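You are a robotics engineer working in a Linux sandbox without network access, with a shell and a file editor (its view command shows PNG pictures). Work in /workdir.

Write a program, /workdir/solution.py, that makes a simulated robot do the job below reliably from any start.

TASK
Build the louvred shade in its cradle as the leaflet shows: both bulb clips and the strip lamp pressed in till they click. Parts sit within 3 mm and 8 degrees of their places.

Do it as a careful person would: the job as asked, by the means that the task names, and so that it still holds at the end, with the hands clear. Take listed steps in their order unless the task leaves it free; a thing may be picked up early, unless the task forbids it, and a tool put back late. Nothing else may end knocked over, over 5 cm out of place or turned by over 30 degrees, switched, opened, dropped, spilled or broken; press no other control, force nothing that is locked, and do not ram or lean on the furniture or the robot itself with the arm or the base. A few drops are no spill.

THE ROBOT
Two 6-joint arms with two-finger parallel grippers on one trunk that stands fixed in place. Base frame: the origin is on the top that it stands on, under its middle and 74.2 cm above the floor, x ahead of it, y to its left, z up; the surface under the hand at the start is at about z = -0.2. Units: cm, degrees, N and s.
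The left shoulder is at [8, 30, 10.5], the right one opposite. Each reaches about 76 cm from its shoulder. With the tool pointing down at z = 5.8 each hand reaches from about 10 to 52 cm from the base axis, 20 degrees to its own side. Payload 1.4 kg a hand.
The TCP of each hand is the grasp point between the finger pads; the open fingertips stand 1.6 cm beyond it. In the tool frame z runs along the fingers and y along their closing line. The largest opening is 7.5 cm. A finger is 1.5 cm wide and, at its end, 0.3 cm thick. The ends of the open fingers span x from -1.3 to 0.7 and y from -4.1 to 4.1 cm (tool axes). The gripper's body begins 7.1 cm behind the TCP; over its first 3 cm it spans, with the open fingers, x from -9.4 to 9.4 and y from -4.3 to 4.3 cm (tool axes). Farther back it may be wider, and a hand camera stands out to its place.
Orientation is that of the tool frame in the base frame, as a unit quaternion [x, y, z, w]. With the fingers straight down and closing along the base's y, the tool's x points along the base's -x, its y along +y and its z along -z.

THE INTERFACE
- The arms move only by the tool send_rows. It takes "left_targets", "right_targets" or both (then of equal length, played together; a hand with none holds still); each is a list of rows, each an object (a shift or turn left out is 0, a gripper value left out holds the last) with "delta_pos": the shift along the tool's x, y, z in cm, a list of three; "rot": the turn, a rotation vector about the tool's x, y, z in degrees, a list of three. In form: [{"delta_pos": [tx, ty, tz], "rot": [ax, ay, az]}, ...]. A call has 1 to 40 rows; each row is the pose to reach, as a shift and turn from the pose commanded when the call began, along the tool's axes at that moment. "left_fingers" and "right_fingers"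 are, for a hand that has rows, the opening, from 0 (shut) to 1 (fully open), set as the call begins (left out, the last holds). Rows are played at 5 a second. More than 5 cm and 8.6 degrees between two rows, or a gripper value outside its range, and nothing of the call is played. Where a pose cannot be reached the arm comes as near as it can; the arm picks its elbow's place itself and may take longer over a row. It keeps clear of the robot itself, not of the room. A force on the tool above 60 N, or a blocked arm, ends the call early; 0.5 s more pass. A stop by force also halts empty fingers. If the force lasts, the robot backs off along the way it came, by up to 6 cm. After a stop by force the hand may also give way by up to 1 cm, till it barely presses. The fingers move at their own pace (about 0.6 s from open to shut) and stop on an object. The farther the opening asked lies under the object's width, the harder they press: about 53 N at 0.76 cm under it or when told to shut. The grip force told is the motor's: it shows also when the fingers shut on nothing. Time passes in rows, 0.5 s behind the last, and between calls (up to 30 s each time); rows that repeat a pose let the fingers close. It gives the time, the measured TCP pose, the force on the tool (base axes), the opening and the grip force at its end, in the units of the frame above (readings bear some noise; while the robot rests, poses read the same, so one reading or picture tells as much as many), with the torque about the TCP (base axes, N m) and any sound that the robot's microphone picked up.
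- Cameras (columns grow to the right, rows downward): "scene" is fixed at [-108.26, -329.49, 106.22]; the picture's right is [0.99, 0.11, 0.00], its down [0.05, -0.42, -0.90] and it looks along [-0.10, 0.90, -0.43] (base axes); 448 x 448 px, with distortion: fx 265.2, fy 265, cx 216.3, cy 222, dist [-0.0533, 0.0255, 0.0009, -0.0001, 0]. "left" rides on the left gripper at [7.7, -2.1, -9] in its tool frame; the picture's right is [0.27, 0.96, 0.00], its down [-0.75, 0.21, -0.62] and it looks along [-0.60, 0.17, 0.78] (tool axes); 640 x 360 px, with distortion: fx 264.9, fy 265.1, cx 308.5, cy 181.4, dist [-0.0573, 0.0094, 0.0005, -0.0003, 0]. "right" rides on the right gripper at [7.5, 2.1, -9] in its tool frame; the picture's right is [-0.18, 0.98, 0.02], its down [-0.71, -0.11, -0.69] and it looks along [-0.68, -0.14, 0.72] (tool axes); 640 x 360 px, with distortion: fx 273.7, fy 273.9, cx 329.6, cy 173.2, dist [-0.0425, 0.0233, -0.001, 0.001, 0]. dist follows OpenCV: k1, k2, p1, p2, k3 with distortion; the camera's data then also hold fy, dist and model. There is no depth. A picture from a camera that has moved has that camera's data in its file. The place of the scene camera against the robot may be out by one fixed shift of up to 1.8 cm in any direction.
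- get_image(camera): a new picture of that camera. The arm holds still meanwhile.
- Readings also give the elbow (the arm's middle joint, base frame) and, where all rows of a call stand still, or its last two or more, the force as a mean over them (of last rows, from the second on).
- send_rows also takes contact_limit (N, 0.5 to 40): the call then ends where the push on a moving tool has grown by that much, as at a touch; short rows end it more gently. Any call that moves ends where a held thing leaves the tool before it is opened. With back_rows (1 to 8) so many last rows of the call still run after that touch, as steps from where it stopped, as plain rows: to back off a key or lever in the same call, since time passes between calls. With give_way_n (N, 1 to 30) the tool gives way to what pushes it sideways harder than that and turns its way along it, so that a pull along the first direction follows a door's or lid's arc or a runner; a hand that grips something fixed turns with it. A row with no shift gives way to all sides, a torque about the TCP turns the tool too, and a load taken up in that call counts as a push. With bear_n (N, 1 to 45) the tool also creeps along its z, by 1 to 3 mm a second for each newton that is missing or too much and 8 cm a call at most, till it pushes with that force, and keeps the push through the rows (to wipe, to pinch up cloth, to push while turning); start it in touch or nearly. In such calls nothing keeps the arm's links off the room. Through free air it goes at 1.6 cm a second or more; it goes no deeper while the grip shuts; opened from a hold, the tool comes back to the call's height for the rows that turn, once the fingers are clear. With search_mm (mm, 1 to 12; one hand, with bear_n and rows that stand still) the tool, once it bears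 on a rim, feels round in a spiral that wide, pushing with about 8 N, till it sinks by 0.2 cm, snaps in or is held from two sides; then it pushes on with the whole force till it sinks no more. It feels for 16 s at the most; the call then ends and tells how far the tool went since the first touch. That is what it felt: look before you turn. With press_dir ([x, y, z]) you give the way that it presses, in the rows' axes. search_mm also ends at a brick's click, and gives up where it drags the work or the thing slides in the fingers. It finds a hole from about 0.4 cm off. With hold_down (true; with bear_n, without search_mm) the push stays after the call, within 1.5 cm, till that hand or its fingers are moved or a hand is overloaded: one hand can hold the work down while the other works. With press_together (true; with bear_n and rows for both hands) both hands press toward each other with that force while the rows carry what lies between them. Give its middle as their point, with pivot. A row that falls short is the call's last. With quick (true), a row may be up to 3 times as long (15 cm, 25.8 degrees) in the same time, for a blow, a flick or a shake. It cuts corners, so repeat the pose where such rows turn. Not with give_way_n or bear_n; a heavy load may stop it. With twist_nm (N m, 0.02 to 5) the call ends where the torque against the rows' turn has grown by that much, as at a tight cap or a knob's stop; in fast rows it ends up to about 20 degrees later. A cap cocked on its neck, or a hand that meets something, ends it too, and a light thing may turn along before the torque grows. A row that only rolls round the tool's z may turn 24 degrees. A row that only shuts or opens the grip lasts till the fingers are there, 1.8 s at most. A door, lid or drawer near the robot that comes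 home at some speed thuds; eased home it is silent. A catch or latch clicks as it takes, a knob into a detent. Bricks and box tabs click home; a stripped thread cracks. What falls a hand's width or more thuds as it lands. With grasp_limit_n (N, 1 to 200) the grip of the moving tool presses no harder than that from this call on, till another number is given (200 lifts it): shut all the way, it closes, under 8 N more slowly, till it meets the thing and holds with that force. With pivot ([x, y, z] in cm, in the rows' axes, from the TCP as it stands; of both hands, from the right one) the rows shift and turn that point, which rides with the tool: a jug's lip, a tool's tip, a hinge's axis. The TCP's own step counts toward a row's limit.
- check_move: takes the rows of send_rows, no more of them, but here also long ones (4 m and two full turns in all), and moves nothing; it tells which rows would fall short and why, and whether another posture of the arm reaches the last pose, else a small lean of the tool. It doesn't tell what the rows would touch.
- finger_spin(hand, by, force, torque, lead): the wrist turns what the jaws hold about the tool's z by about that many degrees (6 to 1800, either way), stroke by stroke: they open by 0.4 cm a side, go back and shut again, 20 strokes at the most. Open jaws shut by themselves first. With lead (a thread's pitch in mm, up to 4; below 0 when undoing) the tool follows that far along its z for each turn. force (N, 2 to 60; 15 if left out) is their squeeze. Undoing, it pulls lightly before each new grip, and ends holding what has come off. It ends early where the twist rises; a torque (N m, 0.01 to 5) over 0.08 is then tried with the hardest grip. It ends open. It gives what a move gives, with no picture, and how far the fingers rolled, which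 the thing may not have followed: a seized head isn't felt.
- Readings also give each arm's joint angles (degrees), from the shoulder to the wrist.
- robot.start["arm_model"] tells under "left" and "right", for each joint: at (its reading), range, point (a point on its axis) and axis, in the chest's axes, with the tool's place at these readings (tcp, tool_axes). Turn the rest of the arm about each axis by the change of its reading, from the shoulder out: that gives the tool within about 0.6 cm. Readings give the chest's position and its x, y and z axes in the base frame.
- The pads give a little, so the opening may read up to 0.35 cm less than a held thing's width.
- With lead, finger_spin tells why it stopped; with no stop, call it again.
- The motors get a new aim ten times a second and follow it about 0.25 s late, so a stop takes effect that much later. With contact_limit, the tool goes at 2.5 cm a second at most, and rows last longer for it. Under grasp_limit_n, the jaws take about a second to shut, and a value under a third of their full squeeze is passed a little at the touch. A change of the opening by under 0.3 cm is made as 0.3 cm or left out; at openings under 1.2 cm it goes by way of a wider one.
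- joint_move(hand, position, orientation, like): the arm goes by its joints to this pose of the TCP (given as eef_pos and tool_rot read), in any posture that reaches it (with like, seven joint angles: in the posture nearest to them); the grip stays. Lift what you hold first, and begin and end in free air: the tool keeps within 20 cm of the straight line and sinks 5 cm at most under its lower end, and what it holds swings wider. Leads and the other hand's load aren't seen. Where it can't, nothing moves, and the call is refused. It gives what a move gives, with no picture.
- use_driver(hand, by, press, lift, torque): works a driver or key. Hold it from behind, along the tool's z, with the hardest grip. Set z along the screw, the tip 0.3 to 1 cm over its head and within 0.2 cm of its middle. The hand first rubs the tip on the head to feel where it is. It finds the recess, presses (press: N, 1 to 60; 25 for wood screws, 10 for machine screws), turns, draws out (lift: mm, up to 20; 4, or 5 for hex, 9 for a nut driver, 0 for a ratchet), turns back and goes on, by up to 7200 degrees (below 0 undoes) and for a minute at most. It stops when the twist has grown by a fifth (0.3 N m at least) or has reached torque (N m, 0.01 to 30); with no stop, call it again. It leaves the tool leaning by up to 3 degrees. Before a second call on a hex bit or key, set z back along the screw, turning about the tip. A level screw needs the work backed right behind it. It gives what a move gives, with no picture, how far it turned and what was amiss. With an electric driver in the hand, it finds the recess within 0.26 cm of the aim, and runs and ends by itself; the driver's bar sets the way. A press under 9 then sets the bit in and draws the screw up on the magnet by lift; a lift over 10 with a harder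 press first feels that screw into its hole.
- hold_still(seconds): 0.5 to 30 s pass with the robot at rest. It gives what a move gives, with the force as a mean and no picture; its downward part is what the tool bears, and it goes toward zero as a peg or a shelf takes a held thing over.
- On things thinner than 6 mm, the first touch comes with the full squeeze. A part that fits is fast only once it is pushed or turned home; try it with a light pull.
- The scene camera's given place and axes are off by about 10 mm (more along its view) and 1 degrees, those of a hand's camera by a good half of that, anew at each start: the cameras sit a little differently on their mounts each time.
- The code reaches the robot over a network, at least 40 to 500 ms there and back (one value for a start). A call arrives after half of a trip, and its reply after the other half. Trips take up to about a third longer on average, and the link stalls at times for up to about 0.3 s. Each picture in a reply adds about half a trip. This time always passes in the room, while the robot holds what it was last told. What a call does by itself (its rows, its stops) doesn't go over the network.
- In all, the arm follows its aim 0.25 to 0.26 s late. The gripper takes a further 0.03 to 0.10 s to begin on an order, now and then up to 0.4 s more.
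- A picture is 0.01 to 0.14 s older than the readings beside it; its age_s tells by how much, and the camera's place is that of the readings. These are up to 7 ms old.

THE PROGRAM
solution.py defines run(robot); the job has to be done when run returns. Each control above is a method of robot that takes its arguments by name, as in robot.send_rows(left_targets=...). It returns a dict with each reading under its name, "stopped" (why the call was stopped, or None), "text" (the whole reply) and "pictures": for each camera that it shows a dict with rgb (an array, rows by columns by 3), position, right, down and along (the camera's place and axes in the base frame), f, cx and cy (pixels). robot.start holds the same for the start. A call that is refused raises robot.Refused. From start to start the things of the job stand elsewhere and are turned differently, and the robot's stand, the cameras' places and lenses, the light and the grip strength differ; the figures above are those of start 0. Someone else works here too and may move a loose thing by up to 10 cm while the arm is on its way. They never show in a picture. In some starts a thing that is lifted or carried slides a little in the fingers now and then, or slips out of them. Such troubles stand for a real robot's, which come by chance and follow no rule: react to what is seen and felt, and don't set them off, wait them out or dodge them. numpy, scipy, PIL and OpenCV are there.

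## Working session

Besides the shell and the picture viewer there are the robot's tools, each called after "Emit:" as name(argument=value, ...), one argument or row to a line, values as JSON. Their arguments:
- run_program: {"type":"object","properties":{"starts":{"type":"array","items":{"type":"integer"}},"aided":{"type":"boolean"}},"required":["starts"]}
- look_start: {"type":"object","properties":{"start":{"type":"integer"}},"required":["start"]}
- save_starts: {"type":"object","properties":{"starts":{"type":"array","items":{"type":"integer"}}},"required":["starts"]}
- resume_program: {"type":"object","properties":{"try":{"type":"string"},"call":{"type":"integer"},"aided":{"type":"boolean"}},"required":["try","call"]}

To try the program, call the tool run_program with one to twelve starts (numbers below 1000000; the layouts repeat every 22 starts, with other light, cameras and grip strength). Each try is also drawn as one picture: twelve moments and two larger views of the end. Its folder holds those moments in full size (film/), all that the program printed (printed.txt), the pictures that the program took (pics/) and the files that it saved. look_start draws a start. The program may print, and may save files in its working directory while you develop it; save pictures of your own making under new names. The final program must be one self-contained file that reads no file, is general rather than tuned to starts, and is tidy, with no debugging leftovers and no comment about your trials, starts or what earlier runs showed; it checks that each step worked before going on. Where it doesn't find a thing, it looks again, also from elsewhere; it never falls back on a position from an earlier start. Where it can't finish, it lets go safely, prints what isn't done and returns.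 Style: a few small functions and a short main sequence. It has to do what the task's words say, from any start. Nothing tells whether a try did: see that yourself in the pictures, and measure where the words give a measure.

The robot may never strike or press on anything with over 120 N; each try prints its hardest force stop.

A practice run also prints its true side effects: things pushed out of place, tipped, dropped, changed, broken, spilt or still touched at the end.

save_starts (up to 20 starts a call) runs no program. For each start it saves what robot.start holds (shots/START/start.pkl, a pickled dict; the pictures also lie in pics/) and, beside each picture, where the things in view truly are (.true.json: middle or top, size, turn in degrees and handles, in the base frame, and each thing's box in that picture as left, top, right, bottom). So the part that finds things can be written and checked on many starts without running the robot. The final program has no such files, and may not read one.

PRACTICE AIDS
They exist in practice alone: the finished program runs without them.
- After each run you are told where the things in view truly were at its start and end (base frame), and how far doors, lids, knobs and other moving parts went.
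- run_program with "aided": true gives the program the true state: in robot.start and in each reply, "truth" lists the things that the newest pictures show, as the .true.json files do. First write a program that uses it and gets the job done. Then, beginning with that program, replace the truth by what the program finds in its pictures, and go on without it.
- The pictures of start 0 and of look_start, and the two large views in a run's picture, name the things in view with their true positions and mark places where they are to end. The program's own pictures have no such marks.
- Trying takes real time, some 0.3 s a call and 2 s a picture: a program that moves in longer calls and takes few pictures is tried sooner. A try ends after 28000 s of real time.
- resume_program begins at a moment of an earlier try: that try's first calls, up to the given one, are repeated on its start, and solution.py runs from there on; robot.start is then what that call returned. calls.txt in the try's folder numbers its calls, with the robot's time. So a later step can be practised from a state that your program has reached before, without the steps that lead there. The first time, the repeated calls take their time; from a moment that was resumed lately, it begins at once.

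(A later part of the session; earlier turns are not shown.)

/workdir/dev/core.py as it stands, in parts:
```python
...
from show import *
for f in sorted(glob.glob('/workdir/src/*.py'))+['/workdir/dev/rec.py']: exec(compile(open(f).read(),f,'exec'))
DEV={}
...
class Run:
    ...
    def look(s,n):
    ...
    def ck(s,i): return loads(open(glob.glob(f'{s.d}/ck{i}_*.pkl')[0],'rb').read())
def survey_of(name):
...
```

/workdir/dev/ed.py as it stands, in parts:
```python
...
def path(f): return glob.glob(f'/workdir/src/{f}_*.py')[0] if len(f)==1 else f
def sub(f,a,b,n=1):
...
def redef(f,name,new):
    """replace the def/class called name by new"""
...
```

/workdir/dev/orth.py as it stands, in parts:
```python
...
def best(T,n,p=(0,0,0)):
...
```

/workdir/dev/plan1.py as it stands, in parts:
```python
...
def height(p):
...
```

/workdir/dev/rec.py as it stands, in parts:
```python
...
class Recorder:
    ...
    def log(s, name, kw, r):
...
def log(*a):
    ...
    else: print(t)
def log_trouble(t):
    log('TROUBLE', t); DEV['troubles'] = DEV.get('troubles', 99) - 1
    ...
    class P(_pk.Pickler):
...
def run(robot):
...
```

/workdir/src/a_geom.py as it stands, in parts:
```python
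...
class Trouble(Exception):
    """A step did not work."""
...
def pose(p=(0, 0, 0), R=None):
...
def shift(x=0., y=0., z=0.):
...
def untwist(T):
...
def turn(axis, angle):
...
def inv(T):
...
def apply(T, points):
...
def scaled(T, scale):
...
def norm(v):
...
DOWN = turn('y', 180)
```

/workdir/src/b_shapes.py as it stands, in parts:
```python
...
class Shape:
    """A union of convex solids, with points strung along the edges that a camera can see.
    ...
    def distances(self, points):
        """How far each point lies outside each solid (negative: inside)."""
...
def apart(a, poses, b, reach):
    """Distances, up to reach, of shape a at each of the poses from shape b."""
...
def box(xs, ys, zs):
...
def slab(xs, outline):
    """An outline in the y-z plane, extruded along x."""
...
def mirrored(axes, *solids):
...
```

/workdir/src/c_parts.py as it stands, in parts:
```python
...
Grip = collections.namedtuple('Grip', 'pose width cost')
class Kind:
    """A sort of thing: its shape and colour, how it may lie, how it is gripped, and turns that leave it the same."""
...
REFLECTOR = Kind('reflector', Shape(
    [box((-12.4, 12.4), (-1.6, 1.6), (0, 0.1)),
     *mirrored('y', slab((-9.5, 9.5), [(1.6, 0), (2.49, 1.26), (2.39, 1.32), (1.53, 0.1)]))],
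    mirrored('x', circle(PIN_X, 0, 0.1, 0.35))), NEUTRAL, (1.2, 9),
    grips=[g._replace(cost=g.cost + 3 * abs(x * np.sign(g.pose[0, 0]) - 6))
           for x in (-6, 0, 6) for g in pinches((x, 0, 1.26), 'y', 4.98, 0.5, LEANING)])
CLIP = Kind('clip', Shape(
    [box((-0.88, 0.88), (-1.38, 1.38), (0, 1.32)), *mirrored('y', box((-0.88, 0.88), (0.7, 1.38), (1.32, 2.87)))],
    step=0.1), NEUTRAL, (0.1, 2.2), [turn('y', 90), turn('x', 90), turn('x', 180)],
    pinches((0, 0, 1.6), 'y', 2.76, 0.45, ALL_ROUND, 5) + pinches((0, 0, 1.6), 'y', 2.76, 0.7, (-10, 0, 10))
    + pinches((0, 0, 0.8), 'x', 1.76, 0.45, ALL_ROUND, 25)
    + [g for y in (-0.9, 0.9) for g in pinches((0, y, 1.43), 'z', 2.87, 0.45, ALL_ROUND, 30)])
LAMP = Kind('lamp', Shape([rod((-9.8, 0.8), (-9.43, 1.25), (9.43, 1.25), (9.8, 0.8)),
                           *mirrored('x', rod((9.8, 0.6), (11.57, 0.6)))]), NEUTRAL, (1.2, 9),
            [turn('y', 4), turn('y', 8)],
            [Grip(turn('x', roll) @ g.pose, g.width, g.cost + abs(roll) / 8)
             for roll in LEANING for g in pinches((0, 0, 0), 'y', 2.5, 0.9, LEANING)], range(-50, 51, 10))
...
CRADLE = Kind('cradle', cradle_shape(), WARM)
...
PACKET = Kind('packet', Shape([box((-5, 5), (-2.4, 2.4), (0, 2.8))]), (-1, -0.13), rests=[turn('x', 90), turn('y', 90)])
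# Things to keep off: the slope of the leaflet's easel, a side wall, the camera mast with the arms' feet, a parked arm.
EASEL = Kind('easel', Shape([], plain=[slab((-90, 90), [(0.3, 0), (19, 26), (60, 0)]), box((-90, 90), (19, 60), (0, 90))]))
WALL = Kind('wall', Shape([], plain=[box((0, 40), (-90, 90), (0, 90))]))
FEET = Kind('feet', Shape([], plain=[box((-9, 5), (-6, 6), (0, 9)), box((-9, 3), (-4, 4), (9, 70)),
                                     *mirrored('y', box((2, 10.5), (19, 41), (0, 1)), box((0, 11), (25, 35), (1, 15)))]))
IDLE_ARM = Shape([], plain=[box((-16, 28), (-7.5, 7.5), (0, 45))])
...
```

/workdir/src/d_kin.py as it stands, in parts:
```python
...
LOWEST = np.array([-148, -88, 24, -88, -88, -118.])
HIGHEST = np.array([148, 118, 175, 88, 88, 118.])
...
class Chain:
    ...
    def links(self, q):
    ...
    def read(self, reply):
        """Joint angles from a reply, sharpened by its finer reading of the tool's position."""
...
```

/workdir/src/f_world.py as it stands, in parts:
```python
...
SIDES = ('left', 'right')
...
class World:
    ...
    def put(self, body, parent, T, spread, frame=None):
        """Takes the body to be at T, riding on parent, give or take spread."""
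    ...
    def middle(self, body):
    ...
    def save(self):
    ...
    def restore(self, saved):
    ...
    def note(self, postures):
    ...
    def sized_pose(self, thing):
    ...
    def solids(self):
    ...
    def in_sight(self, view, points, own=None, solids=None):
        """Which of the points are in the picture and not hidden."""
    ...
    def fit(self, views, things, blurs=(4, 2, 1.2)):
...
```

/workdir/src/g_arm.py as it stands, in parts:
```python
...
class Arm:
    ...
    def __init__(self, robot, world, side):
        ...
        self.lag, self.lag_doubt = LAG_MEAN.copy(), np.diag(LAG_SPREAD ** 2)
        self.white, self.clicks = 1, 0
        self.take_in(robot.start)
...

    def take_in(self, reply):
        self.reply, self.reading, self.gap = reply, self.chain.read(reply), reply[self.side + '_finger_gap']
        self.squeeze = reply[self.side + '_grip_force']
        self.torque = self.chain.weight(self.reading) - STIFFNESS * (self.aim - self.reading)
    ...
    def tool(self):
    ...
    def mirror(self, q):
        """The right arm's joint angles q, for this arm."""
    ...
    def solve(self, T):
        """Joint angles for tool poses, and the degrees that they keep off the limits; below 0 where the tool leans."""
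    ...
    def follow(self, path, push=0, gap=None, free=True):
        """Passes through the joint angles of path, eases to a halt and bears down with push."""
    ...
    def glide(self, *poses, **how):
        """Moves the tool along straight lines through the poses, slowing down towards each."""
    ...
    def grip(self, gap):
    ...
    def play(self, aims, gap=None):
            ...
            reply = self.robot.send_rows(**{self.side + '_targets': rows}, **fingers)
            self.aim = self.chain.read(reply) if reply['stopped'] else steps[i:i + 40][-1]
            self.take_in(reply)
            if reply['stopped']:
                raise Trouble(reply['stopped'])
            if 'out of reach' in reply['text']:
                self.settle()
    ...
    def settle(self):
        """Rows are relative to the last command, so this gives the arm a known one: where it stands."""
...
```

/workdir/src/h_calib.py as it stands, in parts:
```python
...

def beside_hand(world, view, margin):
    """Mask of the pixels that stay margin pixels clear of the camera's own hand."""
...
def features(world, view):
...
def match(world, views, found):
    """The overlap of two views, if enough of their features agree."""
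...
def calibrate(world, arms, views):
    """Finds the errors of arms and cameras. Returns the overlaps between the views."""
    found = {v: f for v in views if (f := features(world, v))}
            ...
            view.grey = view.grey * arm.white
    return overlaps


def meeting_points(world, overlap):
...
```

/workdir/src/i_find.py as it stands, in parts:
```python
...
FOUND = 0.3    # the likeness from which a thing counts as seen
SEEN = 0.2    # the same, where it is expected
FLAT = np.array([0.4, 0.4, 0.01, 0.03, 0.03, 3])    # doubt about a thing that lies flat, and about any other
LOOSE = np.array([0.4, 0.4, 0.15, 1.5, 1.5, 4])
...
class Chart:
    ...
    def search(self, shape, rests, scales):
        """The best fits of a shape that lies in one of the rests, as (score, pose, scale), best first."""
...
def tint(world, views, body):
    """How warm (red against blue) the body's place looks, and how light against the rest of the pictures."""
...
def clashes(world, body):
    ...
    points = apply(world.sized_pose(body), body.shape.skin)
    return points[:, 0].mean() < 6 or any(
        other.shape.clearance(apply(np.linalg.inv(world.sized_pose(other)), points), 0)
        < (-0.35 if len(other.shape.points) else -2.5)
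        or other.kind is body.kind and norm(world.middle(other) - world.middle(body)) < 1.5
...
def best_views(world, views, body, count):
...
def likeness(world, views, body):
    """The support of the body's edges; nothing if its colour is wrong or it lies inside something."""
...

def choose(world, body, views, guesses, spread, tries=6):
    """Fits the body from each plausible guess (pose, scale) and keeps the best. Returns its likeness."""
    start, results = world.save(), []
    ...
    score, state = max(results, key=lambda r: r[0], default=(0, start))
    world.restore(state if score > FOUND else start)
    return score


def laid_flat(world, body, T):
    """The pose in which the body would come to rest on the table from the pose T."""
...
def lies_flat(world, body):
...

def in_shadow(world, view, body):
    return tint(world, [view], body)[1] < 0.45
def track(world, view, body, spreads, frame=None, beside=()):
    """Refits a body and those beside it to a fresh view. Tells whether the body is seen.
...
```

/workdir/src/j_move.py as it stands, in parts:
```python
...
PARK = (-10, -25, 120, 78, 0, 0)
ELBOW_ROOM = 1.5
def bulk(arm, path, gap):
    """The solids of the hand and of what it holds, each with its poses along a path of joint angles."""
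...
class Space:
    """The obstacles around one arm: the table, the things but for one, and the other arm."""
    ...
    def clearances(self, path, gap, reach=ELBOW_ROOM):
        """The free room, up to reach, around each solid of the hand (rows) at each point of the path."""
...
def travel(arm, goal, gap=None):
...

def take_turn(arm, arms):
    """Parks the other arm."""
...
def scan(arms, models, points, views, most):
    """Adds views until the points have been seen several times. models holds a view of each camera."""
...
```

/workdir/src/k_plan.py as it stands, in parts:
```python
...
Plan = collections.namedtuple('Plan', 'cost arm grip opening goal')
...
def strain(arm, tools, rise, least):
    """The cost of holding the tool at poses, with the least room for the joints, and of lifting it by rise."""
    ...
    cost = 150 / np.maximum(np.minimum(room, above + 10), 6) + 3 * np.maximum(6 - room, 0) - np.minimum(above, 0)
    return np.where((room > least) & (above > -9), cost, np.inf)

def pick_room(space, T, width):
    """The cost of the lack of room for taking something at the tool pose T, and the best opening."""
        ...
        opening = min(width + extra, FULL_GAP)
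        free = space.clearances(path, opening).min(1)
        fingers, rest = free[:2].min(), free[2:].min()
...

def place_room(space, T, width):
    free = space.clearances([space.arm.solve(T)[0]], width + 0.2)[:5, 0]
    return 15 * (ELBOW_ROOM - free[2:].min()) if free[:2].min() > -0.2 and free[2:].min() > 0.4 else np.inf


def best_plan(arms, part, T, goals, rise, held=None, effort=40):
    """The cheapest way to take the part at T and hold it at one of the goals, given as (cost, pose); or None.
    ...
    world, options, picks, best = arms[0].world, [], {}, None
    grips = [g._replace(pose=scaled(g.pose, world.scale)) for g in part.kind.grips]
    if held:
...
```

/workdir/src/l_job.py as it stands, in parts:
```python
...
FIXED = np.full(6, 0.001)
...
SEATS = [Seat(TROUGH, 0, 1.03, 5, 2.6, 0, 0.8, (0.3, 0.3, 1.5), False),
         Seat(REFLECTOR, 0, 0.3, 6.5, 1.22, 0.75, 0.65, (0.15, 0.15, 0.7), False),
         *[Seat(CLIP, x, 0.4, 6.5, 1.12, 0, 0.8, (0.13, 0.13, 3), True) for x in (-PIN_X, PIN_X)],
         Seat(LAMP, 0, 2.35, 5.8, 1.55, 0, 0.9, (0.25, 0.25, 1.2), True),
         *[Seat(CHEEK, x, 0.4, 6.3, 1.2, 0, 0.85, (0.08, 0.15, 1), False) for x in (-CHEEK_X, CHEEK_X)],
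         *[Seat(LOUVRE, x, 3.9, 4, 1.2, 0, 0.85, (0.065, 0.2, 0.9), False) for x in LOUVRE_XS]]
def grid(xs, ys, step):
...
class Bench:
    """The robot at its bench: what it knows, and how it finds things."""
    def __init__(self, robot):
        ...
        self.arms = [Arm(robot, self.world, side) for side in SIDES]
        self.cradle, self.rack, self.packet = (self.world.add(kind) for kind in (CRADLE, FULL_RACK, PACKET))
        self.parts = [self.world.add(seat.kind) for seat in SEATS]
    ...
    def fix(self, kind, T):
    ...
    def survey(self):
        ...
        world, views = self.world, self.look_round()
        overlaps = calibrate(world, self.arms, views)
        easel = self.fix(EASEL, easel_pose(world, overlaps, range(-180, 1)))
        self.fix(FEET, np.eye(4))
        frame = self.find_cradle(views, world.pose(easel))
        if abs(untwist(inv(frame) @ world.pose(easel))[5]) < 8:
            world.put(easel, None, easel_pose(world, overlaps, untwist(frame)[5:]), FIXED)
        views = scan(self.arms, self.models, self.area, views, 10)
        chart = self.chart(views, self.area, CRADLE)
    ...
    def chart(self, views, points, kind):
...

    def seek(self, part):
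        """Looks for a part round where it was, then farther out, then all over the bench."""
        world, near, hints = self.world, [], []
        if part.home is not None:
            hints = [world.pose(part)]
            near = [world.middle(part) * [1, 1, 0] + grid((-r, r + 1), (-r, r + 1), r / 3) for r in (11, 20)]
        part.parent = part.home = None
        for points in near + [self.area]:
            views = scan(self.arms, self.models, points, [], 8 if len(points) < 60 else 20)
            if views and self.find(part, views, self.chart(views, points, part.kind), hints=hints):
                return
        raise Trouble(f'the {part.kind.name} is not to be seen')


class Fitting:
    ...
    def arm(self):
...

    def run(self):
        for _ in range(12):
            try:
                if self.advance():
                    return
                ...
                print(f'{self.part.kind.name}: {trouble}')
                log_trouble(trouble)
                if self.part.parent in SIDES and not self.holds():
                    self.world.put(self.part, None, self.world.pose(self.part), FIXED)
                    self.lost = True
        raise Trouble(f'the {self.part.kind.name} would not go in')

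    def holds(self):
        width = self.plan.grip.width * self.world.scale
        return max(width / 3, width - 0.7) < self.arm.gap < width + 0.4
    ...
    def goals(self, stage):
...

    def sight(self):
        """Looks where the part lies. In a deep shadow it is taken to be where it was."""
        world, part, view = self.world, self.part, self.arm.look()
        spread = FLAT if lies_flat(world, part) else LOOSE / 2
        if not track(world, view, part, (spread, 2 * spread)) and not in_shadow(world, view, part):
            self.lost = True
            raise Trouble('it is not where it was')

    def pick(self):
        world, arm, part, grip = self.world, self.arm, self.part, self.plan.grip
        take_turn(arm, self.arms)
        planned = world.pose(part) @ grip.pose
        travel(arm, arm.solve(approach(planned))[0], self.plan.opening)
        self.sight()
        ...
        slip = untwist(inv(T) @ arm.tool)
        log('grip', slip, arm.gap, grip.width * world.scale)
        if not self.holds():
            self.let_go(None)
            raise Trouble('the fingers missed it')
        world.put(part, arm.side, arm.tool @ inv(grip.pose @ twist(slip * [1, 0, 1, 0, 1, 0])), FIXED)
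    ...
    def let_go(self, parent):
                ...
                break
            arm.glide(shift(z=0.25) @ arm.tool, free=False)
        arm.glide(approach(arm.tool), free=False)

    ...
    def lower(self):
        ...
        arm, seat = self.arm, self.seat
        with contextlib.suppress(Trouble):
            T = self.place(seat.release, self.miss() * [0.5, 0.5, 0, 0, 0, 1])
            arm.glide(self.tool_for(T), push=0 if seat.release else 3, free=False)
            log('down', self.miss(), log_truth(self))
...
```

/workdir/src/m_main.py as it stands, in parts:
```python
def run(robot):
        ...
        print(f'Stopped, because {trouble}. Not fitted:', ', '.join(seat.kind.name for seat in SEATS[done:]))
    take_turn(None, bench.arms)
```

View /workdir/pics/m.png

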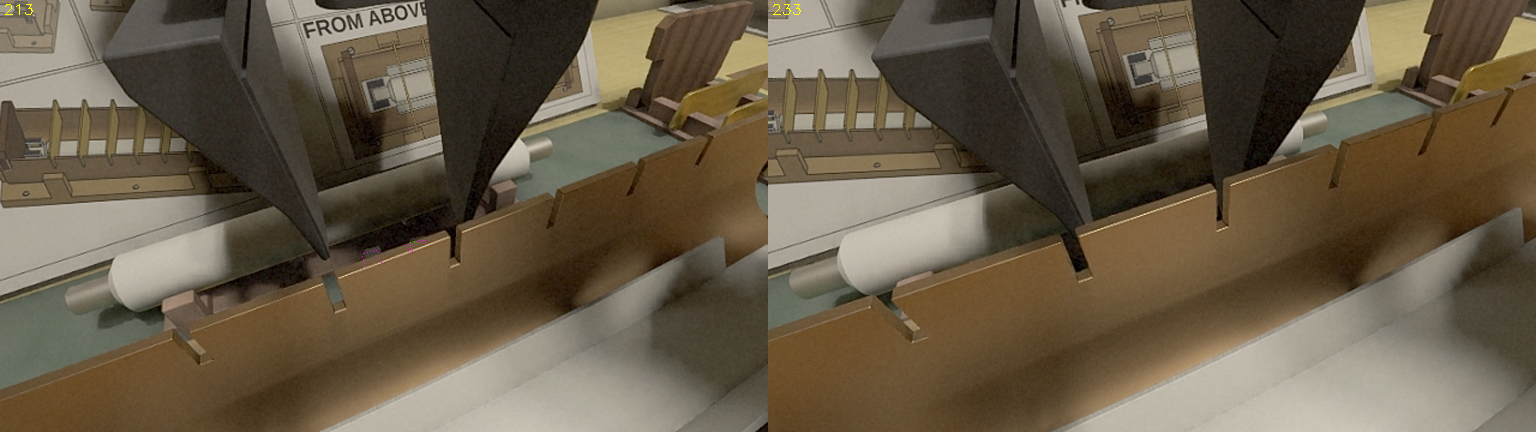

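```bash
cd /workdir; cat >> dev/core.py <<'E'
def at_look(name,n):
    """(run, bench, fitting) as they were after the look n"""
    R=Run(name); i=max(int(f.split('/ck')[1].split('_')[0]) for f in glob.glob(R.d+'/ck*') if int(f.split('_')[-1][:-4])<n); b=R.ck(i)
    W,v,body,_=R.look(n); w=b.world; mp=dict(zip(W.bodies,w.bodies)); x,P,st=W.save(); w.restore((x,P,[(mp.get(p,p),h,s) for p,h,s in st])); w.note(W.postures)
    for a in b.arms: a.reading,a.torque,a.gap=W.postures[a.side]
    f=Fitting(b,b.parts[i],SEATS[i]); a=b.arms[SIDES.index(v.side)]; f.plan=Plan(0,a,min(f.part.kind.grips,key=lambda g:abs(g.width*w.scale-a.gap)),4,None); f.view=v
    return R,b,f
E
cat > dev/t9.py <<'E'
exec(open('/workdir/dev/core.py').read())
R,b,f=at_look('015_start14',166); W=b.world; T=W.pose(f.part); print(untwist(inv(T)@f.arm.tool))
for st in range(3):
    g=f.goals(st); p=best_plan(b.arms,f.part,T,g,3,f.plan); print(st,len(g),p and (p.cost,untwist(p.goal)))
    if p and st:
        T2=laid_flat(W,f.part,p.goal); print(' next',[(lambda p:p and p.cost)(best_plan(b.arms,f.part,T2,f.goals(s),3)) for s in range(2)])
R,b,f=at_look('015_start21',max(Run('015_start21').looks)); W=b.world; a=f.arm; print(a.q,W.middle(f.part))
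feet=[x for x in W.bodies if x.kind is FEET][0]
for n in (135,141,159):
    q=a.chain.read(R.L[n][2]); print(q,[apart(s,P,FEET.shape,20)[0].round(1) for s,P in bulk(a,[q],4.7)], a.chain.links(q)[3:,:3,3].round(0).tolist(),a.chain.tool(q)[:3,3])
for r in glob.glob('runs/015*')+['runs/014_start3','runs/013_start0','runs/013_start15']:
    R=Run(r[5:]); b=R.ck(0); W=b.world; T=W.pose([x for x in W.bodies if x.kind is WALL][0])@shift(x=-54)@turn('z',180); th={}
    for e in R.L[:80]:
        for t in e[2].get('truth') or []:
            if 'spares' not in t['name'] and not any(k in t['name'] for k in ('louvre','cheek','trough','strip','packet')): th[t['name'][:14],tuple(apply(inv(T),np.array(t['centre']))[:2].round(0).tolist())]=1
    print(r[9:],list(th))
E
python dev/t9.py
```

```text
[ -1.13  -0.02   2.13   0.15 120.2   -1.7 ]
0 2 None
1 3360 (np.float64(34.269437476667484), array([ 24.82,  28.67,   0.16,   5.24,   9.07, -59.84]))
 next [None, np.float64(36.2402536050014)]
2 1920 (np.float64(11.724005240484685), array([ 25.41,  35.93,   0.92,  69.28,  69.28, -69.28]))
 next [None, None]
[-98.48 -48.1  158.29  47.8  -33.01 -55.19] [11.18 14.56  0.94]
[-97.7 -47.7 160.2  41.1 -34.3 -53.2] [np.float64(2.4), np.float64(3.7), np.float64(1.9), np.float64(1.6), np.float64(2.2)] [[5.0, 23.0, 24.0], [5.0, 19.0, 18.0], [5.0, 19.0, 18.0]] [10.35 13.95  2.55]
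[-97.6  -47.7  160.19  41.2  -34.3  -53.1 ] [np.float64(2.4), np.float64(3.7), np.float64(1.9), np.float64(1.6), np.float64(2.2)] [[5.0, 23.0, 24.0], [5.0, 19.0, 18.0], [5.0, 19.0, 18.0]] [10.39 13.99  2.54]
[-96.3 -47.7 160.6  40.1 -33.3 -51.8] [np.float64(2.3), np.float64(3.9), np.float64(1.8), np.float64(1.4), np.float64(2.1)] [[5.0, 23.0, 24.0], [5.0, 19.0, 18.0], [5.0, 19.0, 18.0]] [10.5  13.92  2.36]
start6 [('leaflet', (-5.0, 27.0)), ('bulb clip', (19.0, -20.0)), ('bulb clip', (29.0, -20.0))]
start8 [('bulb clip', (21.0, -20.0)), ('bulb clip', (-2.0, 8.0)), ('leaflet', (-2.0, 26.0))]
start21 [('leaflet', (-3.0, 26.0)), ('leaflet', (70.0, 25.0)), ('bulb clip', (-5.0, -24.0)), ('bulb clip', (14.0, -22.0))]
start5 [('leaflet', (-3.0, 25.0)), ('bulb clip', (27.0, 17.0)), ('bulb clip', (10.0, -24.0))]
start14 [('bulb clip', (11.0, -23.0)), ('bulb clip', (4.0, -17.0))]
start4 [('leaflet', (-5.0, 26.0)), ('bulb clip', (16.0, -9.0)), ('bulb clip', (27.0, -26.0))]
start3 [('bulb clip', (33.0, 3.0)), ('leaflet', (-4.0, 27.0)), ('bulb clip', (15.0, -9.0))]
start0 [('bulb clip', (34.0, 0.0)), ('leaflet', (-5.0, 24.0)), ('bulb clip', (26.0, -15.0))]
start15 [('leaflet', (-5.0, 25.0)), ('bulb clip', (2.0, -9.0)), ('bulb clip', (6.0, -26.0))]
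```

```bash
cd /workdir; cat > dev/t9.py <<'E'
exec(open('/workdir/dev/core.py').read())
R,b,f=at_look('015_start14',166); W=b.world; T=W.pose(f.part)
p=best_plan(b.arms,f.part,T,f.goals(1),3,f.plan); T2=laid_flat(W,f.part,p.goal); print(untwist(T2),untwist(f.place()))
a=f.arm; S=Space(a,but=f.part)
for g in CLIP.grips:
    if g.cost<1:
        G=scaled(g.pose,W.scale); print(a.solve(T2@G),pick_room(S,T2@G,2.76),[(strain(a,(P@G)[None],3,3),S.clearances([a.solve(P@G)[0]],3)[:,0]) for _,P in f.goals(0)])
for r in glob.glob('runs/015*')+['runs/014_start3']:
    R,b,views,th=survey_of(r[5:]); W=b.world; found={v:f for v in views[:30] if (f:=features(W,v))}
    ov=[o for pair in itertools.combinations(found, 2) if (o := match(W, pair, [found[v] for v in pair]))]
    E=W.pose([x for x in W.bodies if x.kind is EASEL][0]); P=apply(inv(E),np.vstack([meeting_points(W,o) for o in ov])); P=P[(P[:,2]>2)&(abs(P[:,1]-.73*P[:,2])<.6)]
    x=P[:,0]; c=[apply(inv(E),np.array(t['centre']))[:2] for t in th if t['name']=='leaflet']; print(r,len(x),np.percentile(x,[0,1,3,50,97,99,100]),c)
E
python dev/t9.py | cut -c1-250
```

```text
[ 24.96  28.45   0.     0.     0.   -59.84] [ 41.29  44.79   1.58  -0.06  -0.03 -94.5 ]
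(array([-12.97,  -4.16, 136.37,  48.84,   0.22,  46.88]), array(39.09)) (inf, 4.76) [(array([23.97]), array([ 0.71,  0.71,  1.5 ,  1.5 ,  1.5 , -0.41])), (array([5.98]), array([ 0.81,  0.81,  1.5 ,  1.5 ,  1.5 , -0.41]))]
(array([   8.77,  -15.87,  145.47,   51.45,   -0.19, -111.39]), array(6.85)) (inf, 4.76) [(array([5.98]), array([ 0.81,  0.81,  1.5 ,  1.5 ,  1.5 , -0.41])), (array([23.97]), array([ 0.71,  0.71,  1.5 ,  1.5 ,  1.5 , -0.41]))]
runs/015_start6 847 [-17.98 -14.78 -13.11  -2.3   18.97  20.48  20.8 ] [array([-0.17, 11.81])]
runs/015_start8 951 [-17.5  -13.37 -11.98  -2.81  19.77  20.31  59.31] [array([ 2.94, 11.15])]
runs/015_start21 788 [-52.26 -52.15 -50.75 -33.2  -18.88 -17.81 -16.55] [array([-35.45,  11.69]), array([37.45,  9.97])]
runs/015_start5 616 [-17.74 -14.09 -10.81   5.68  21.05  22.13  26.32] [array([ 4.29, 10.06])]
runs/015_start14 458 [-44.67 -38.42 -36.4   14.97  31.58  44.18  49.36] []
runs/015_start4 638 [-14.72 -13.34 -12.36   5.74  20.15  20.64  62.19] [array([ 2.64, 10.32])]
runs/014_start3 936 [-15.91 -13.87 -12.12  -2.32  19.48  22.64  23.41] [array([ 3.55, 11.62])]
```

```bash
cd /workdir; python - <<'E'
exec(open('/workdir/dev/core.py').read())
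R=Run('015_start4')
for n in (70,76,78,79,81,112):
    r=R.L[n][2]; print(n,r.get('right_eef_pos'),r.get('right_wrist_force'))
E
python - <<'E'
import sys; sys.path.insert(0,'dev')
from ed import *
sub('k',"free = space.clearances(path, opening).min(1)","free = space.clearances(path, opening)[:5].min(1)")
redef('k','place_room','''
def place_room(space, T, width):
    free = space.clearances([space.arm.solve(T)[0]], width + 0.2)[:5, 0]
    fingers, rest = free[:2].min(), free[2:].min()
    return 150 * max(0.2 - fingers, 0) + 15 * (ELBOW_ROOM - rest) if fingers > -0.06 and rest > 0.4 else np.inf
''')
sub('k',"g._replace(pose=scaled(g.pose, world.scale))","Grip(scaled(g.pose, world.scale), g.width * world.scale, g.cost)")
sub('l',"self.plan.grip.width * self.world.scale","self.plan.grip.width")
sub('l',"grip.width * world.scale","grip.width")
sub('dev/core.py',"key=lambda g:abs(g.width*w.scale-a.gap)),4,None)","key=lambda g:abs(g.width*w.scale-a.gap))._replace(width=a.gap),4,None)")
sub('k',"    return np.where((room > least)","    cost += sum(20 * np.exp(-np.sum(((tools - T) / [0.6, 0.6, 0.6, 7]) ** 2, (1, 2))) for T in arm.snags)\n    return np.where((room > least)")
sub('g',"self.white, self.clicks = 1, 0","self.white, self.clicks, self.snags, self.other = 1, 0, [], None")
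sub('g','''            self.aim = self.chain.read(reply) if reply['stopped'] else steps[i:i + 40][-1]
            self.take_in(reply)
            if reply['stopped']:
                raise Trouble(reply['stopped'])
''','''            self.aim = steps[i:i + 40][-1]
            self.take_in(reply)
            if reply['stopped']:
                self.other.take_in(reply)
                raise Trouble(reply['stopped'])
''')
sub('g',"        self.squeeze = reply","        if reply.get('stopped'):\n            self.aim = self.reading\n        self.squeeze = reply")
sub('l',"        self.cradle, self.rack, self.packet =","        self.arms[1].other, self.arms[0].other = self.arms\n        self.cradle, self.rack, self.packet =")
redef('j','take_turn','''
def park(arm):
    if abs(arm.q - arm.mirror(PARK)).max() > 5:
        travel(arm, arm.mirror(PARK))
''')
sub('j',"take_turn(arm, arms)","park(arm.other)")
sub('l',"take_turn(arm, self.arms)","park(arm.other)")
sub('m',"    take_turn(None, bench.arms)","    for arm in bench.arms:\n        park(arm)")
sub('c','''# Things to keep off: the slope of the leaflet's easel, a side wall, the camera mast with the arms' feet, a parked arm.
EASEL = Kind('easel', Shape([], plain=[slab((-90, 90), [(0.3, 0), (19, 26), (60, 0)]), box((-90, 90), (19, 60), (0, 90))]))''',
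'''# Things to keep off: the row of easels before the back wall, a side wall, the mast with the arms' feet, a parked arm.
EASEL = Kind('easel', Shape([], plain=[box((-90, 90), (19, 60), (0, 90))] + [
    slab(xs, [(0.3, 0), (19, 26), (60, 0)]) for xs in ((-90, -44), (-23.5, 23.5), (44, 90))]))''')
sub('c','''box((-9, 5), (-6, 6), (0, 9)), box((-9, 3), (-4, 4), (9, 70)),
                                     *mirrored('y', box((2, 10.5), (19, 41), (0, 1)), box((0, 11), (25, 35), (1, 15)))''',
'''box((-9, 5.5), (-7, 7), (0, 10)), box((-9, 4.5), (-5.5, 5.5), (9, 70)),
                                     *mirrored('y', box((2, 10.5), (19, 41), (0, 1)), box((0, 12), (24, 36), (1, 16)))''')
sub('i',"else -2.5)","else -1.5)")
sub('i',"points[:, 0].mean() < 6","points[:, 0].mean() < 4")
redef('h','easel_pose','''
def easel_pose(points, yaws, near):
    """The middle of the foot of the leaflet: of the steep slope with the most features, the part near a place."""
    points, votes = points[points[:, 2] > 2], []
    for yaw in yaws:
        feet = np.sort(apply(turn('z', -yaw), points) @ SLOPE)
        count = np.searchsorted(feet, feet + 0.3) - np.searchsorted(feet, feet - 0.3)
        votes.append((count.max(), yaw, feet[count.argmax()]))
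    _, yaw, foot = max(votes)
    points, near = (apply(turn('z', -yaw), p) for p in (points, near))
    xs = points[(abs(points @ SLOPE - foot) < 0.6) & (abs(points[:, 0] - near[0]) < 32), 0]
    return turn('z', yaw) @ shift(np.percentile([*xs, near[0]], [3, 97]).mean(), foot)
''')
sub('h',"def beside_hand(","SLOPE = np.array([0, 1, -0.73])    # across the leaflet\n\n\ndef beside_hand(")
sub('h','''Returns the overlaps between the views."""''','''Returns where the features in the views lie."""''')
sub('h',"    return overlaps\n","    return np.vstack([meeting_points(world, o) for o in overlaps])\n")
sub('l','''        overlaps = calibrate(world, self.arms, views)
        easel = self.fix(EASEL, easel_pose(world, overlaps, range(-180, 1)))
        self.fix(FEET, np.eye(4))
        frame = self.find_cradle(views, world.pose(easel))
        if abs(untwist(inv(frame) @ world.pose(easel))[5]) < 8:
            world.put(easel, None, easel_pose(world, overlaps, untwist(frame)[5:]), FIXED)
''','''        points = calibrate(world, self.arms, views)
        easel = self.fix(EASEL, easel_pose(points, range(-180, 1), np.median(points, 0)))
        self.fix(FEET, np.eye(4))
        self.find_cradle(views)
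        self.mark_out(easel, points)
''')
redef('l','find_cradle','''
    def find_cradle(self, views):
        """The cradle gives the kit's scale and the table's height."""
        world = self.world
        for _ in range(3):
            guesses = self.chart(views, self.area, CRADLE).search(CRADLE.shape, CRADLE.rests, (0.94, 0.98, 1.02, 1.06))
            world.x[0] = guesses[0][2]
            if choose(world, self.cradle, views, [guess[1:] for guess in guesses], FLAT, FOUND):
                return world.fit(views, [self.cradle])
            views += scan(self.arms, self.models, grid((20, 45), (-20, 36), 4), [], 6)
        raise Trouble('the cradle is not to be seen')

    def mark_out(self, easel, points):
        """Sets the bounds of the work, from the cradle and the leaflet behind it."""
        world, T = self.world, self.world.pose(self.cradle)
        T = T if T[:3, 1] @ world.pose(easel)[:3, 1] > 0 else T @ turn('z', 180)
        parallel = T[:3, 1] @ world.pose(easel)[:3, 1] > 0.99
        world.put(easel, None, easel_pose(points, untwist(T if parallel else world.pose(easel))[5:], T[:3, 3]), FIXED)
        self.fix(WALL, T @ turn('z', 180) @ shift(x=54))
        area = apply(T, grid((-40, 41), (-30, 27), 4))
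        reach = np.min([norm(area - arm.chain.base) for arm in self.arms], 0)
        outside = EASEL.shape.distances(apply(inv(world.pose(easel)), area)).min(1) > 0.5
        self.area, self.spots = area[(area[:, 0] > 9) & (reach < 56) & outside], apply(T, grid((-33, 22), (-21, 5), 3))
        log('cradle', untwist(T), world.scale, untwist(inv(T) @ world.pose(easel)))
''')
sub('i',"def choose(world, body, views, guesses, spread, tries=6):\n    \"\"\"Fits the body from each plausible guess (pose, scale) and keeps the best. Returns its likeness.\"\"\"",
 "def choose(world, body, views, guesses, spread, least, tries=6):\n    \"\"\"Fits the body from each plausible guess (pose, scale). Keeps the best if it has the least likeness asked for.\"\"\"")
sub('i',"    world.restore(state if score > FOUND else start)\n    return score\n","    log_found(world, body, score, least, state)\n    world.restore(state if score > least else start)\n    return score > least\n")
sub('dev/rec.py',"def log_trouble(t):","def log_found(w, b, score, least, state):\n    w.restore(state); log('find', b.kind.name, score, least, w.middle(b) if b.home is not None else '')\ndef log_trouble(t):")
redef('l','find','''
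    def find(self, body, views, chart, least=FOUND, hints=()):
        world, spread = self.world, FLAT if body is self.rack else LOOSE
        guesses = chart.search(body.shape, body.kind.rests, (0.94, 1, 1.06) if body.size else [world.scale])
        found = choose(world, body, views, [(T, 1) for T in hints] + [guess[1:] for guess in guesses], spread, least)
        if found and body in self.parts and lies_flat(world, body):
            world.put(body, None, laid_flat(world, body, world.pose(body)), FLAT)
            world.fit(best_views(world, views, body, 7), [body])
        return found
''')
redef('l','seek','''
    def seek(self, part):
        """Looks for a part round where it was, then farther out, then all over the bench, for the likeliest thing."""
        world, regions, hints, views = self.world, [(self.area, FOUND)], [], []
        if part.home is not None:
            hints, middle = [world.pose(part)], world.middle(part) * [1, 1, 0]
            regions[:0] = [(middle + grid((-r, r + 1), (-r, r + 1), r / 3), CERTAIN[part.kind]) for r in (11, 20)]
        part.parent = part.home = None
        for points, least in regions:
            views = scan(self.arms, self.models, points, views, 8 if least > FOUND else 20)
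            if views and self.find(part, views, self.chart(views, points, part.kind), least, hints):
                return
        raise Trouble(f'the {part.kind.name} is not to be seen')
''')
sub('i',"FLAT = np","CERTAIN = collections.defaultdict(lambda: 0.38, {REFLECTOR: 0.48, LAMP: 0.45})    # and from which a search ends\nFLAT = np")
redef('i','in_shadow','''
def is_hidden(world, view, body):
    points = apply(world.sized_pose(body), body.shape.skin)
    return world.in_sight(view, points, solids=[s for s in world.solids() if s is not body]).mean() < 0.9 / body.shape.radius
''')
redef('l','sight','''
    def sight(self):
        """Looks where the part lies. If it is hidden or in a deep shadow, it is taken to be where it was."""
        world, part, view = self.world, self.part, self.arm.look()
        spread = FLAT if lies_flat(world, part) else LOOSE / 2
        if not (is_hidden(world, view, part) or track(world, view, part, (spread, 2 * spread))
                or tint(world, [view], part)[1] < 0.45):
            self.lose('it is not where it was')

    def lose(self, how):
        self.lost = True
        raise Trouble(how)
''')
sub('l',"            raise Trouble('the fingers missed it')","            self.lose('the fingers missed it')")
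sub('l',"            self.lost = True\n            raise Trouble('it is not in its seat')","            self.lose('it is not in its seat')")
sub('l',"            arm.glide(shift(z=0.25) @ arm.tool, free=False)\n","            with contextlib.suppress(Trouble):\n                arm.glide(shift(z=0.25) @ arm.tool, free=False)\n")
sub('l',"                log_trouble(trouble)\n","                log_trouble(trouble)\n                for arm in self.arms:\n                    arm.snags.append(arm.tool)\n")
sub('l',"    def run(self):\n","    def run(self):\n        for arm in self.arms:\n            arm.snags.clear()\n")
E
cat > dev/t9.py <<'E'
exec(open('/workdir/dev/core.py').read())
for r in glob.glob('runs/015*')+['runs/014_start3']:
    b=Run(r[5:]).ck(1)
    for a in b.arms: a.snags=[]
    W=b.world; E=[x for x in W.bodies if x.kind is EASEL][0]; W.put(E,None,W.pose(E)@shift(x=(inv(W.pose(E))@W.pose(b.cradle))[0,3]-3),FIXED)
    if r.endswith('t5'): W.put(b.parts[3],None,shift(54.6,-39.3)@turn('z',20)@CLIP.rests[1],FIXED)
    print(r)
    for i in (1,2,3,4):
        f=Fitting(b,b.parts[i],SEATS[i])
        try: f.lost or f.decide()
        except Trouble as e: print(i,e)
        W.put(f.part,f.base,f.place(),FIXED)
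E
python dev/t9.py
```

```text
70 [19.18, -32.69, 14.59] [2.2, -1.3, 2.3]
76 [19.18, -32.69, 14.59] [2.3, -1.6, 2.5]
78 [19.19, -32.68, 14.59] [0.2, -0.5, 0.8]
79 [19.2, -32.69, 14.59] [0.6, -0.4, -0.3]
81 [19.2, -32.68, 14.59] [-0.2, -0.2, 0.3]
112 [19.2, -32.68, 14.59] [-0.7, 0.0, 0.4]
runs/015_start6
plan 0 right 24.55 7.38 [35.31 -1.30 2.27 -0.1 -0.0 95.2] cpu 1
plan 2 right 102.03 3.80 [21.22 -10.03 1.49 90.0 0.0 0.0] cpu 2
plan 0 left 18.83 4.70 [35.31 -1.30 3.67 -0.1 -0.0 95.2] cpu 2
runs/015_start8
plan 0 right 50.57 7.07 [37.77 -4.87 2.13 -0.1 -0.0 90.0] cpu 2
plan 2 right 56.60 4.92 [21.04 -10.17 0.90 110.4 29.6 -110.4] cpu 4
plan 2 right 26.54 4.81 [22.06 -0.17 0.90 -46.7 80.9 46.7] cpu 4
plan 0 right 21.61 4.55 [37.77 -4.87 3.46 -0.1 -0.0 90.0] cpu 4
runs/015_start21
plan 0 left 26.95 7.33 [37.20 9.21 2.24 -0.0 -0.0 45.0] cpu 4
plan 1 left 51.07 4.96 [14.11 11.75 0.32 20.9 12.1 -118.6] cpu 5
plan 1 left 56.00 4.96 [32.63 30.94 0.40 13.1 22.7 -59.0] cpu 5
plan 0 left 16.40 4.68 [37.20 9.21 3.63 -0.0 -0.0 45.0] cpu 5
runs/015_start5
plan 0 right 29.26 6.95 [38.67 -10.72 2.08 -0.0 -0.0 85.4] cpu 5
plan 1 right 48.42 4.75 [20.50 -6.32 0.30 0.0 20.0 0.0] cpu 5
plan 2 right 112.61 4.85 [23.47 -22.75 0.88 -90.7 52.4 90.7] cpu 6
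plan 0 right 19.60 4.49 [38.67 -10.72 3.37 -0.0 -0.0 85.4] cpu 6
runs/015_start14
plan 0 left 51.79 6.42 [40.32 33.30 2.19 -0.0 0.0 85.7] cpu 6
plan 2 left 46.16 5.01 [20.54 21.00 0.92 46.7 80.9 -46.7] cpu 7
plan 1 left 50.79 4.89 [24.82 28.67 0.16 5.2 9.1 -59.8] cpu 7
plan 0 left 15.31 4.62 [40.32 33.30 3.55 -0.0 0.0 85.7] cpu 7
runs/015_start4
plan 0 right 29.76 7.21 [38.38 -4.41 2.19 -0.1 -0.0 94.2] cpu 7
plan 2 right 62.22 4.20 [21.75 -5.04 0.92 110.4 29.6 -110.4] cpu 9
plan 1 right 34.02 4.89 [21.79 -24.00 0.16 -7.9 7.9 89.8] cpu 10
4 there is no way to grip it
runs/014_start3
plan 0 right 27.20 6.95 [32.43 -6.18 2.08 -0.0 0.0 91.7] cpu 11
plan 2 right 21.31 4.74 [18.94 -9.59 0.88 -127.3 0.0 127.3] cpu 12
plan 2 right 20.95 3.94 [17.51 -11.01 0.88 -69.3 69.3 69.3] cpu 13
plan 0 right 14.94 4.48 [32.43 -6.18 3.38 -0.0 0.0 91.7] cpu 13
```

```bash
cd /workdir; cat > dev/x1.py <<'E'
def _probe(b):
    a=b.arms[0]; W=b.world; rng=np.random.default_rng(1); out=[]
    for arm in b.arms: arm.settle(); arm.follow([arm.mirror(PARK)],gap=4.7)
    while len(out)<330:
        p=rng.uniform([5,2,1.5],[22,45,6]); T=pose(p,Rotation.from_rotvec(np.r_[rng.normal(size=2)*.35,0]).as_matrix())@turn('z',rng.uniform(0,360))@DOWN
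        U=shift(3,0,4)@T; q,lean=a.chain.solve(np.array([T,U]),np.zeros(6))
        if lean.any() or np.minimum(q-LOWEST,HIGHEST-q).min()<2: continue
        c=min(apart(s,P,FEET.shape,20)[0] for s,P in bulk(a,q[:1],4.7))
        if not -1.5<c<3.5: continue
        back=inv(a.chain.tool(a.aim)); rows=[{'delta_pos':m[:3],'rot':m[3:]} for m in (untwist(back@X).tolist() for X in (U,T))]
        try: t=b.robot.check_move(left_targets=rows)['text']
        except b.robot.Refused as e: t='REF '+str(e)
        out.append((q[0],t))
    _pk.dump(out,open('probe.pkl','wb')); raise SystemError('probed')
Bench.survey=_probe
E
python dev/build.py dev x=dev/x1.py
```

```text
(no output)
```

Emit:
run_program(
  starts=[21],
  aided=true,
)

```text
start 21: the program ran to its end; ended at 129 s after 334 calls; force stops 0; side effects: none; picture: runs/016_start21/film.png
truly, at the start (base frame, cm): slotted trough middle [47.9, 34.5, 2.1], turned 152.0 degrees; reflector strip middle [25.6, 13.9, -0.2], turned -137.0 degrees; brass louvre middle [22.1, -9.3, 1.1], turned -46.0 degrees; brass louvre middle [24.2, -11.5, 1.1], turned -46.0 degrees; brass louvre middle [26.4, -13.8, 1.1], turned -46.0 degrees; brass louvre middle [28.6, -16.1, 1.1], turned -46.0 degrees; walnut end cheek middle [15.3, -2.2, 3.1], turned -46.0 degrees; walnut end cheek middle [30.9, -18.5, 3.1], turned -46.0 degrees; strip lamp middle [48.1, 2.6, 1.5], turned -136.0 degrees; dimmer packet middle [6.1, -11.3, 0.6], turned -68.0 degrees; leaflet middle [57.7, -7.6, 12.4], turned -136.0 degrees; leaflet middle [4.9, -57.9, 12.4], turned -136.0 degrees
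truly, at the end (base frame, cm): slotted trough middle [47.9, 34.5, 2.1], turned 152.0 degrees; reflector strip middle [25.6, 13.9, -0.2], turned -137.0 degrees; brass louvre middle [22.1, -9.3, 1.1], turned -46.0 degrees; brass louvre middle [24.2, -11.5, 1.1], turned -46.0 degrees; brass louvre middle [26.4, -13.8, 1.1], turned -46.0 degrees; brass louvre middle [28.6, -16.1, 1.1], turned -46.0 degrees; walnut end cheek middle [15.3, -2.2, 3.1], turned -46.0 degrees; walnut end cheek middle [30.9, -18.5, 3.1], turned -46.0 degrees; strip lamp middle [48.1, 2.6, 1.5], turned -136.0 degrees; dimmer packet middle [6.1, -11.3, 0.6], turned -68.0 degrees; leaflet middle [4.9, -57.9, 12.4], turned -136.0 degrees; white spares box front wall middle [-15.1, -22.8, -0.7], turned to -0.0 degrees (shut 90.0, open 0.0); white spares box middle [-16.7, -31.7, -0.7], turned 170.0 degrees; white spares box inner wall middle [-14.2, -17.6, -0.7], turned to 0.0 degrees (shut 90.0, open 0.0); white spares box back wall middle [-18.3, -40.6, -0.7], turned to -0.0 degrees (shut 90.0, open 0.0)
truly, parts that move: white spares box front wall turns from 90 (shut) to 0 (open) degrees: -0 at the start, -0 to -0 on the way, -0 at the end; white spares box inner wall turns from 90 (shut) to 0 (open) degrees: 0 at the start, 0 to 0 on the way, 0 at the end; white spares box back wall turns from 90 (shut) to 0 (open) degrees: -0 at the start, -0 to -0 on the way, -0 at the end
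probed
```

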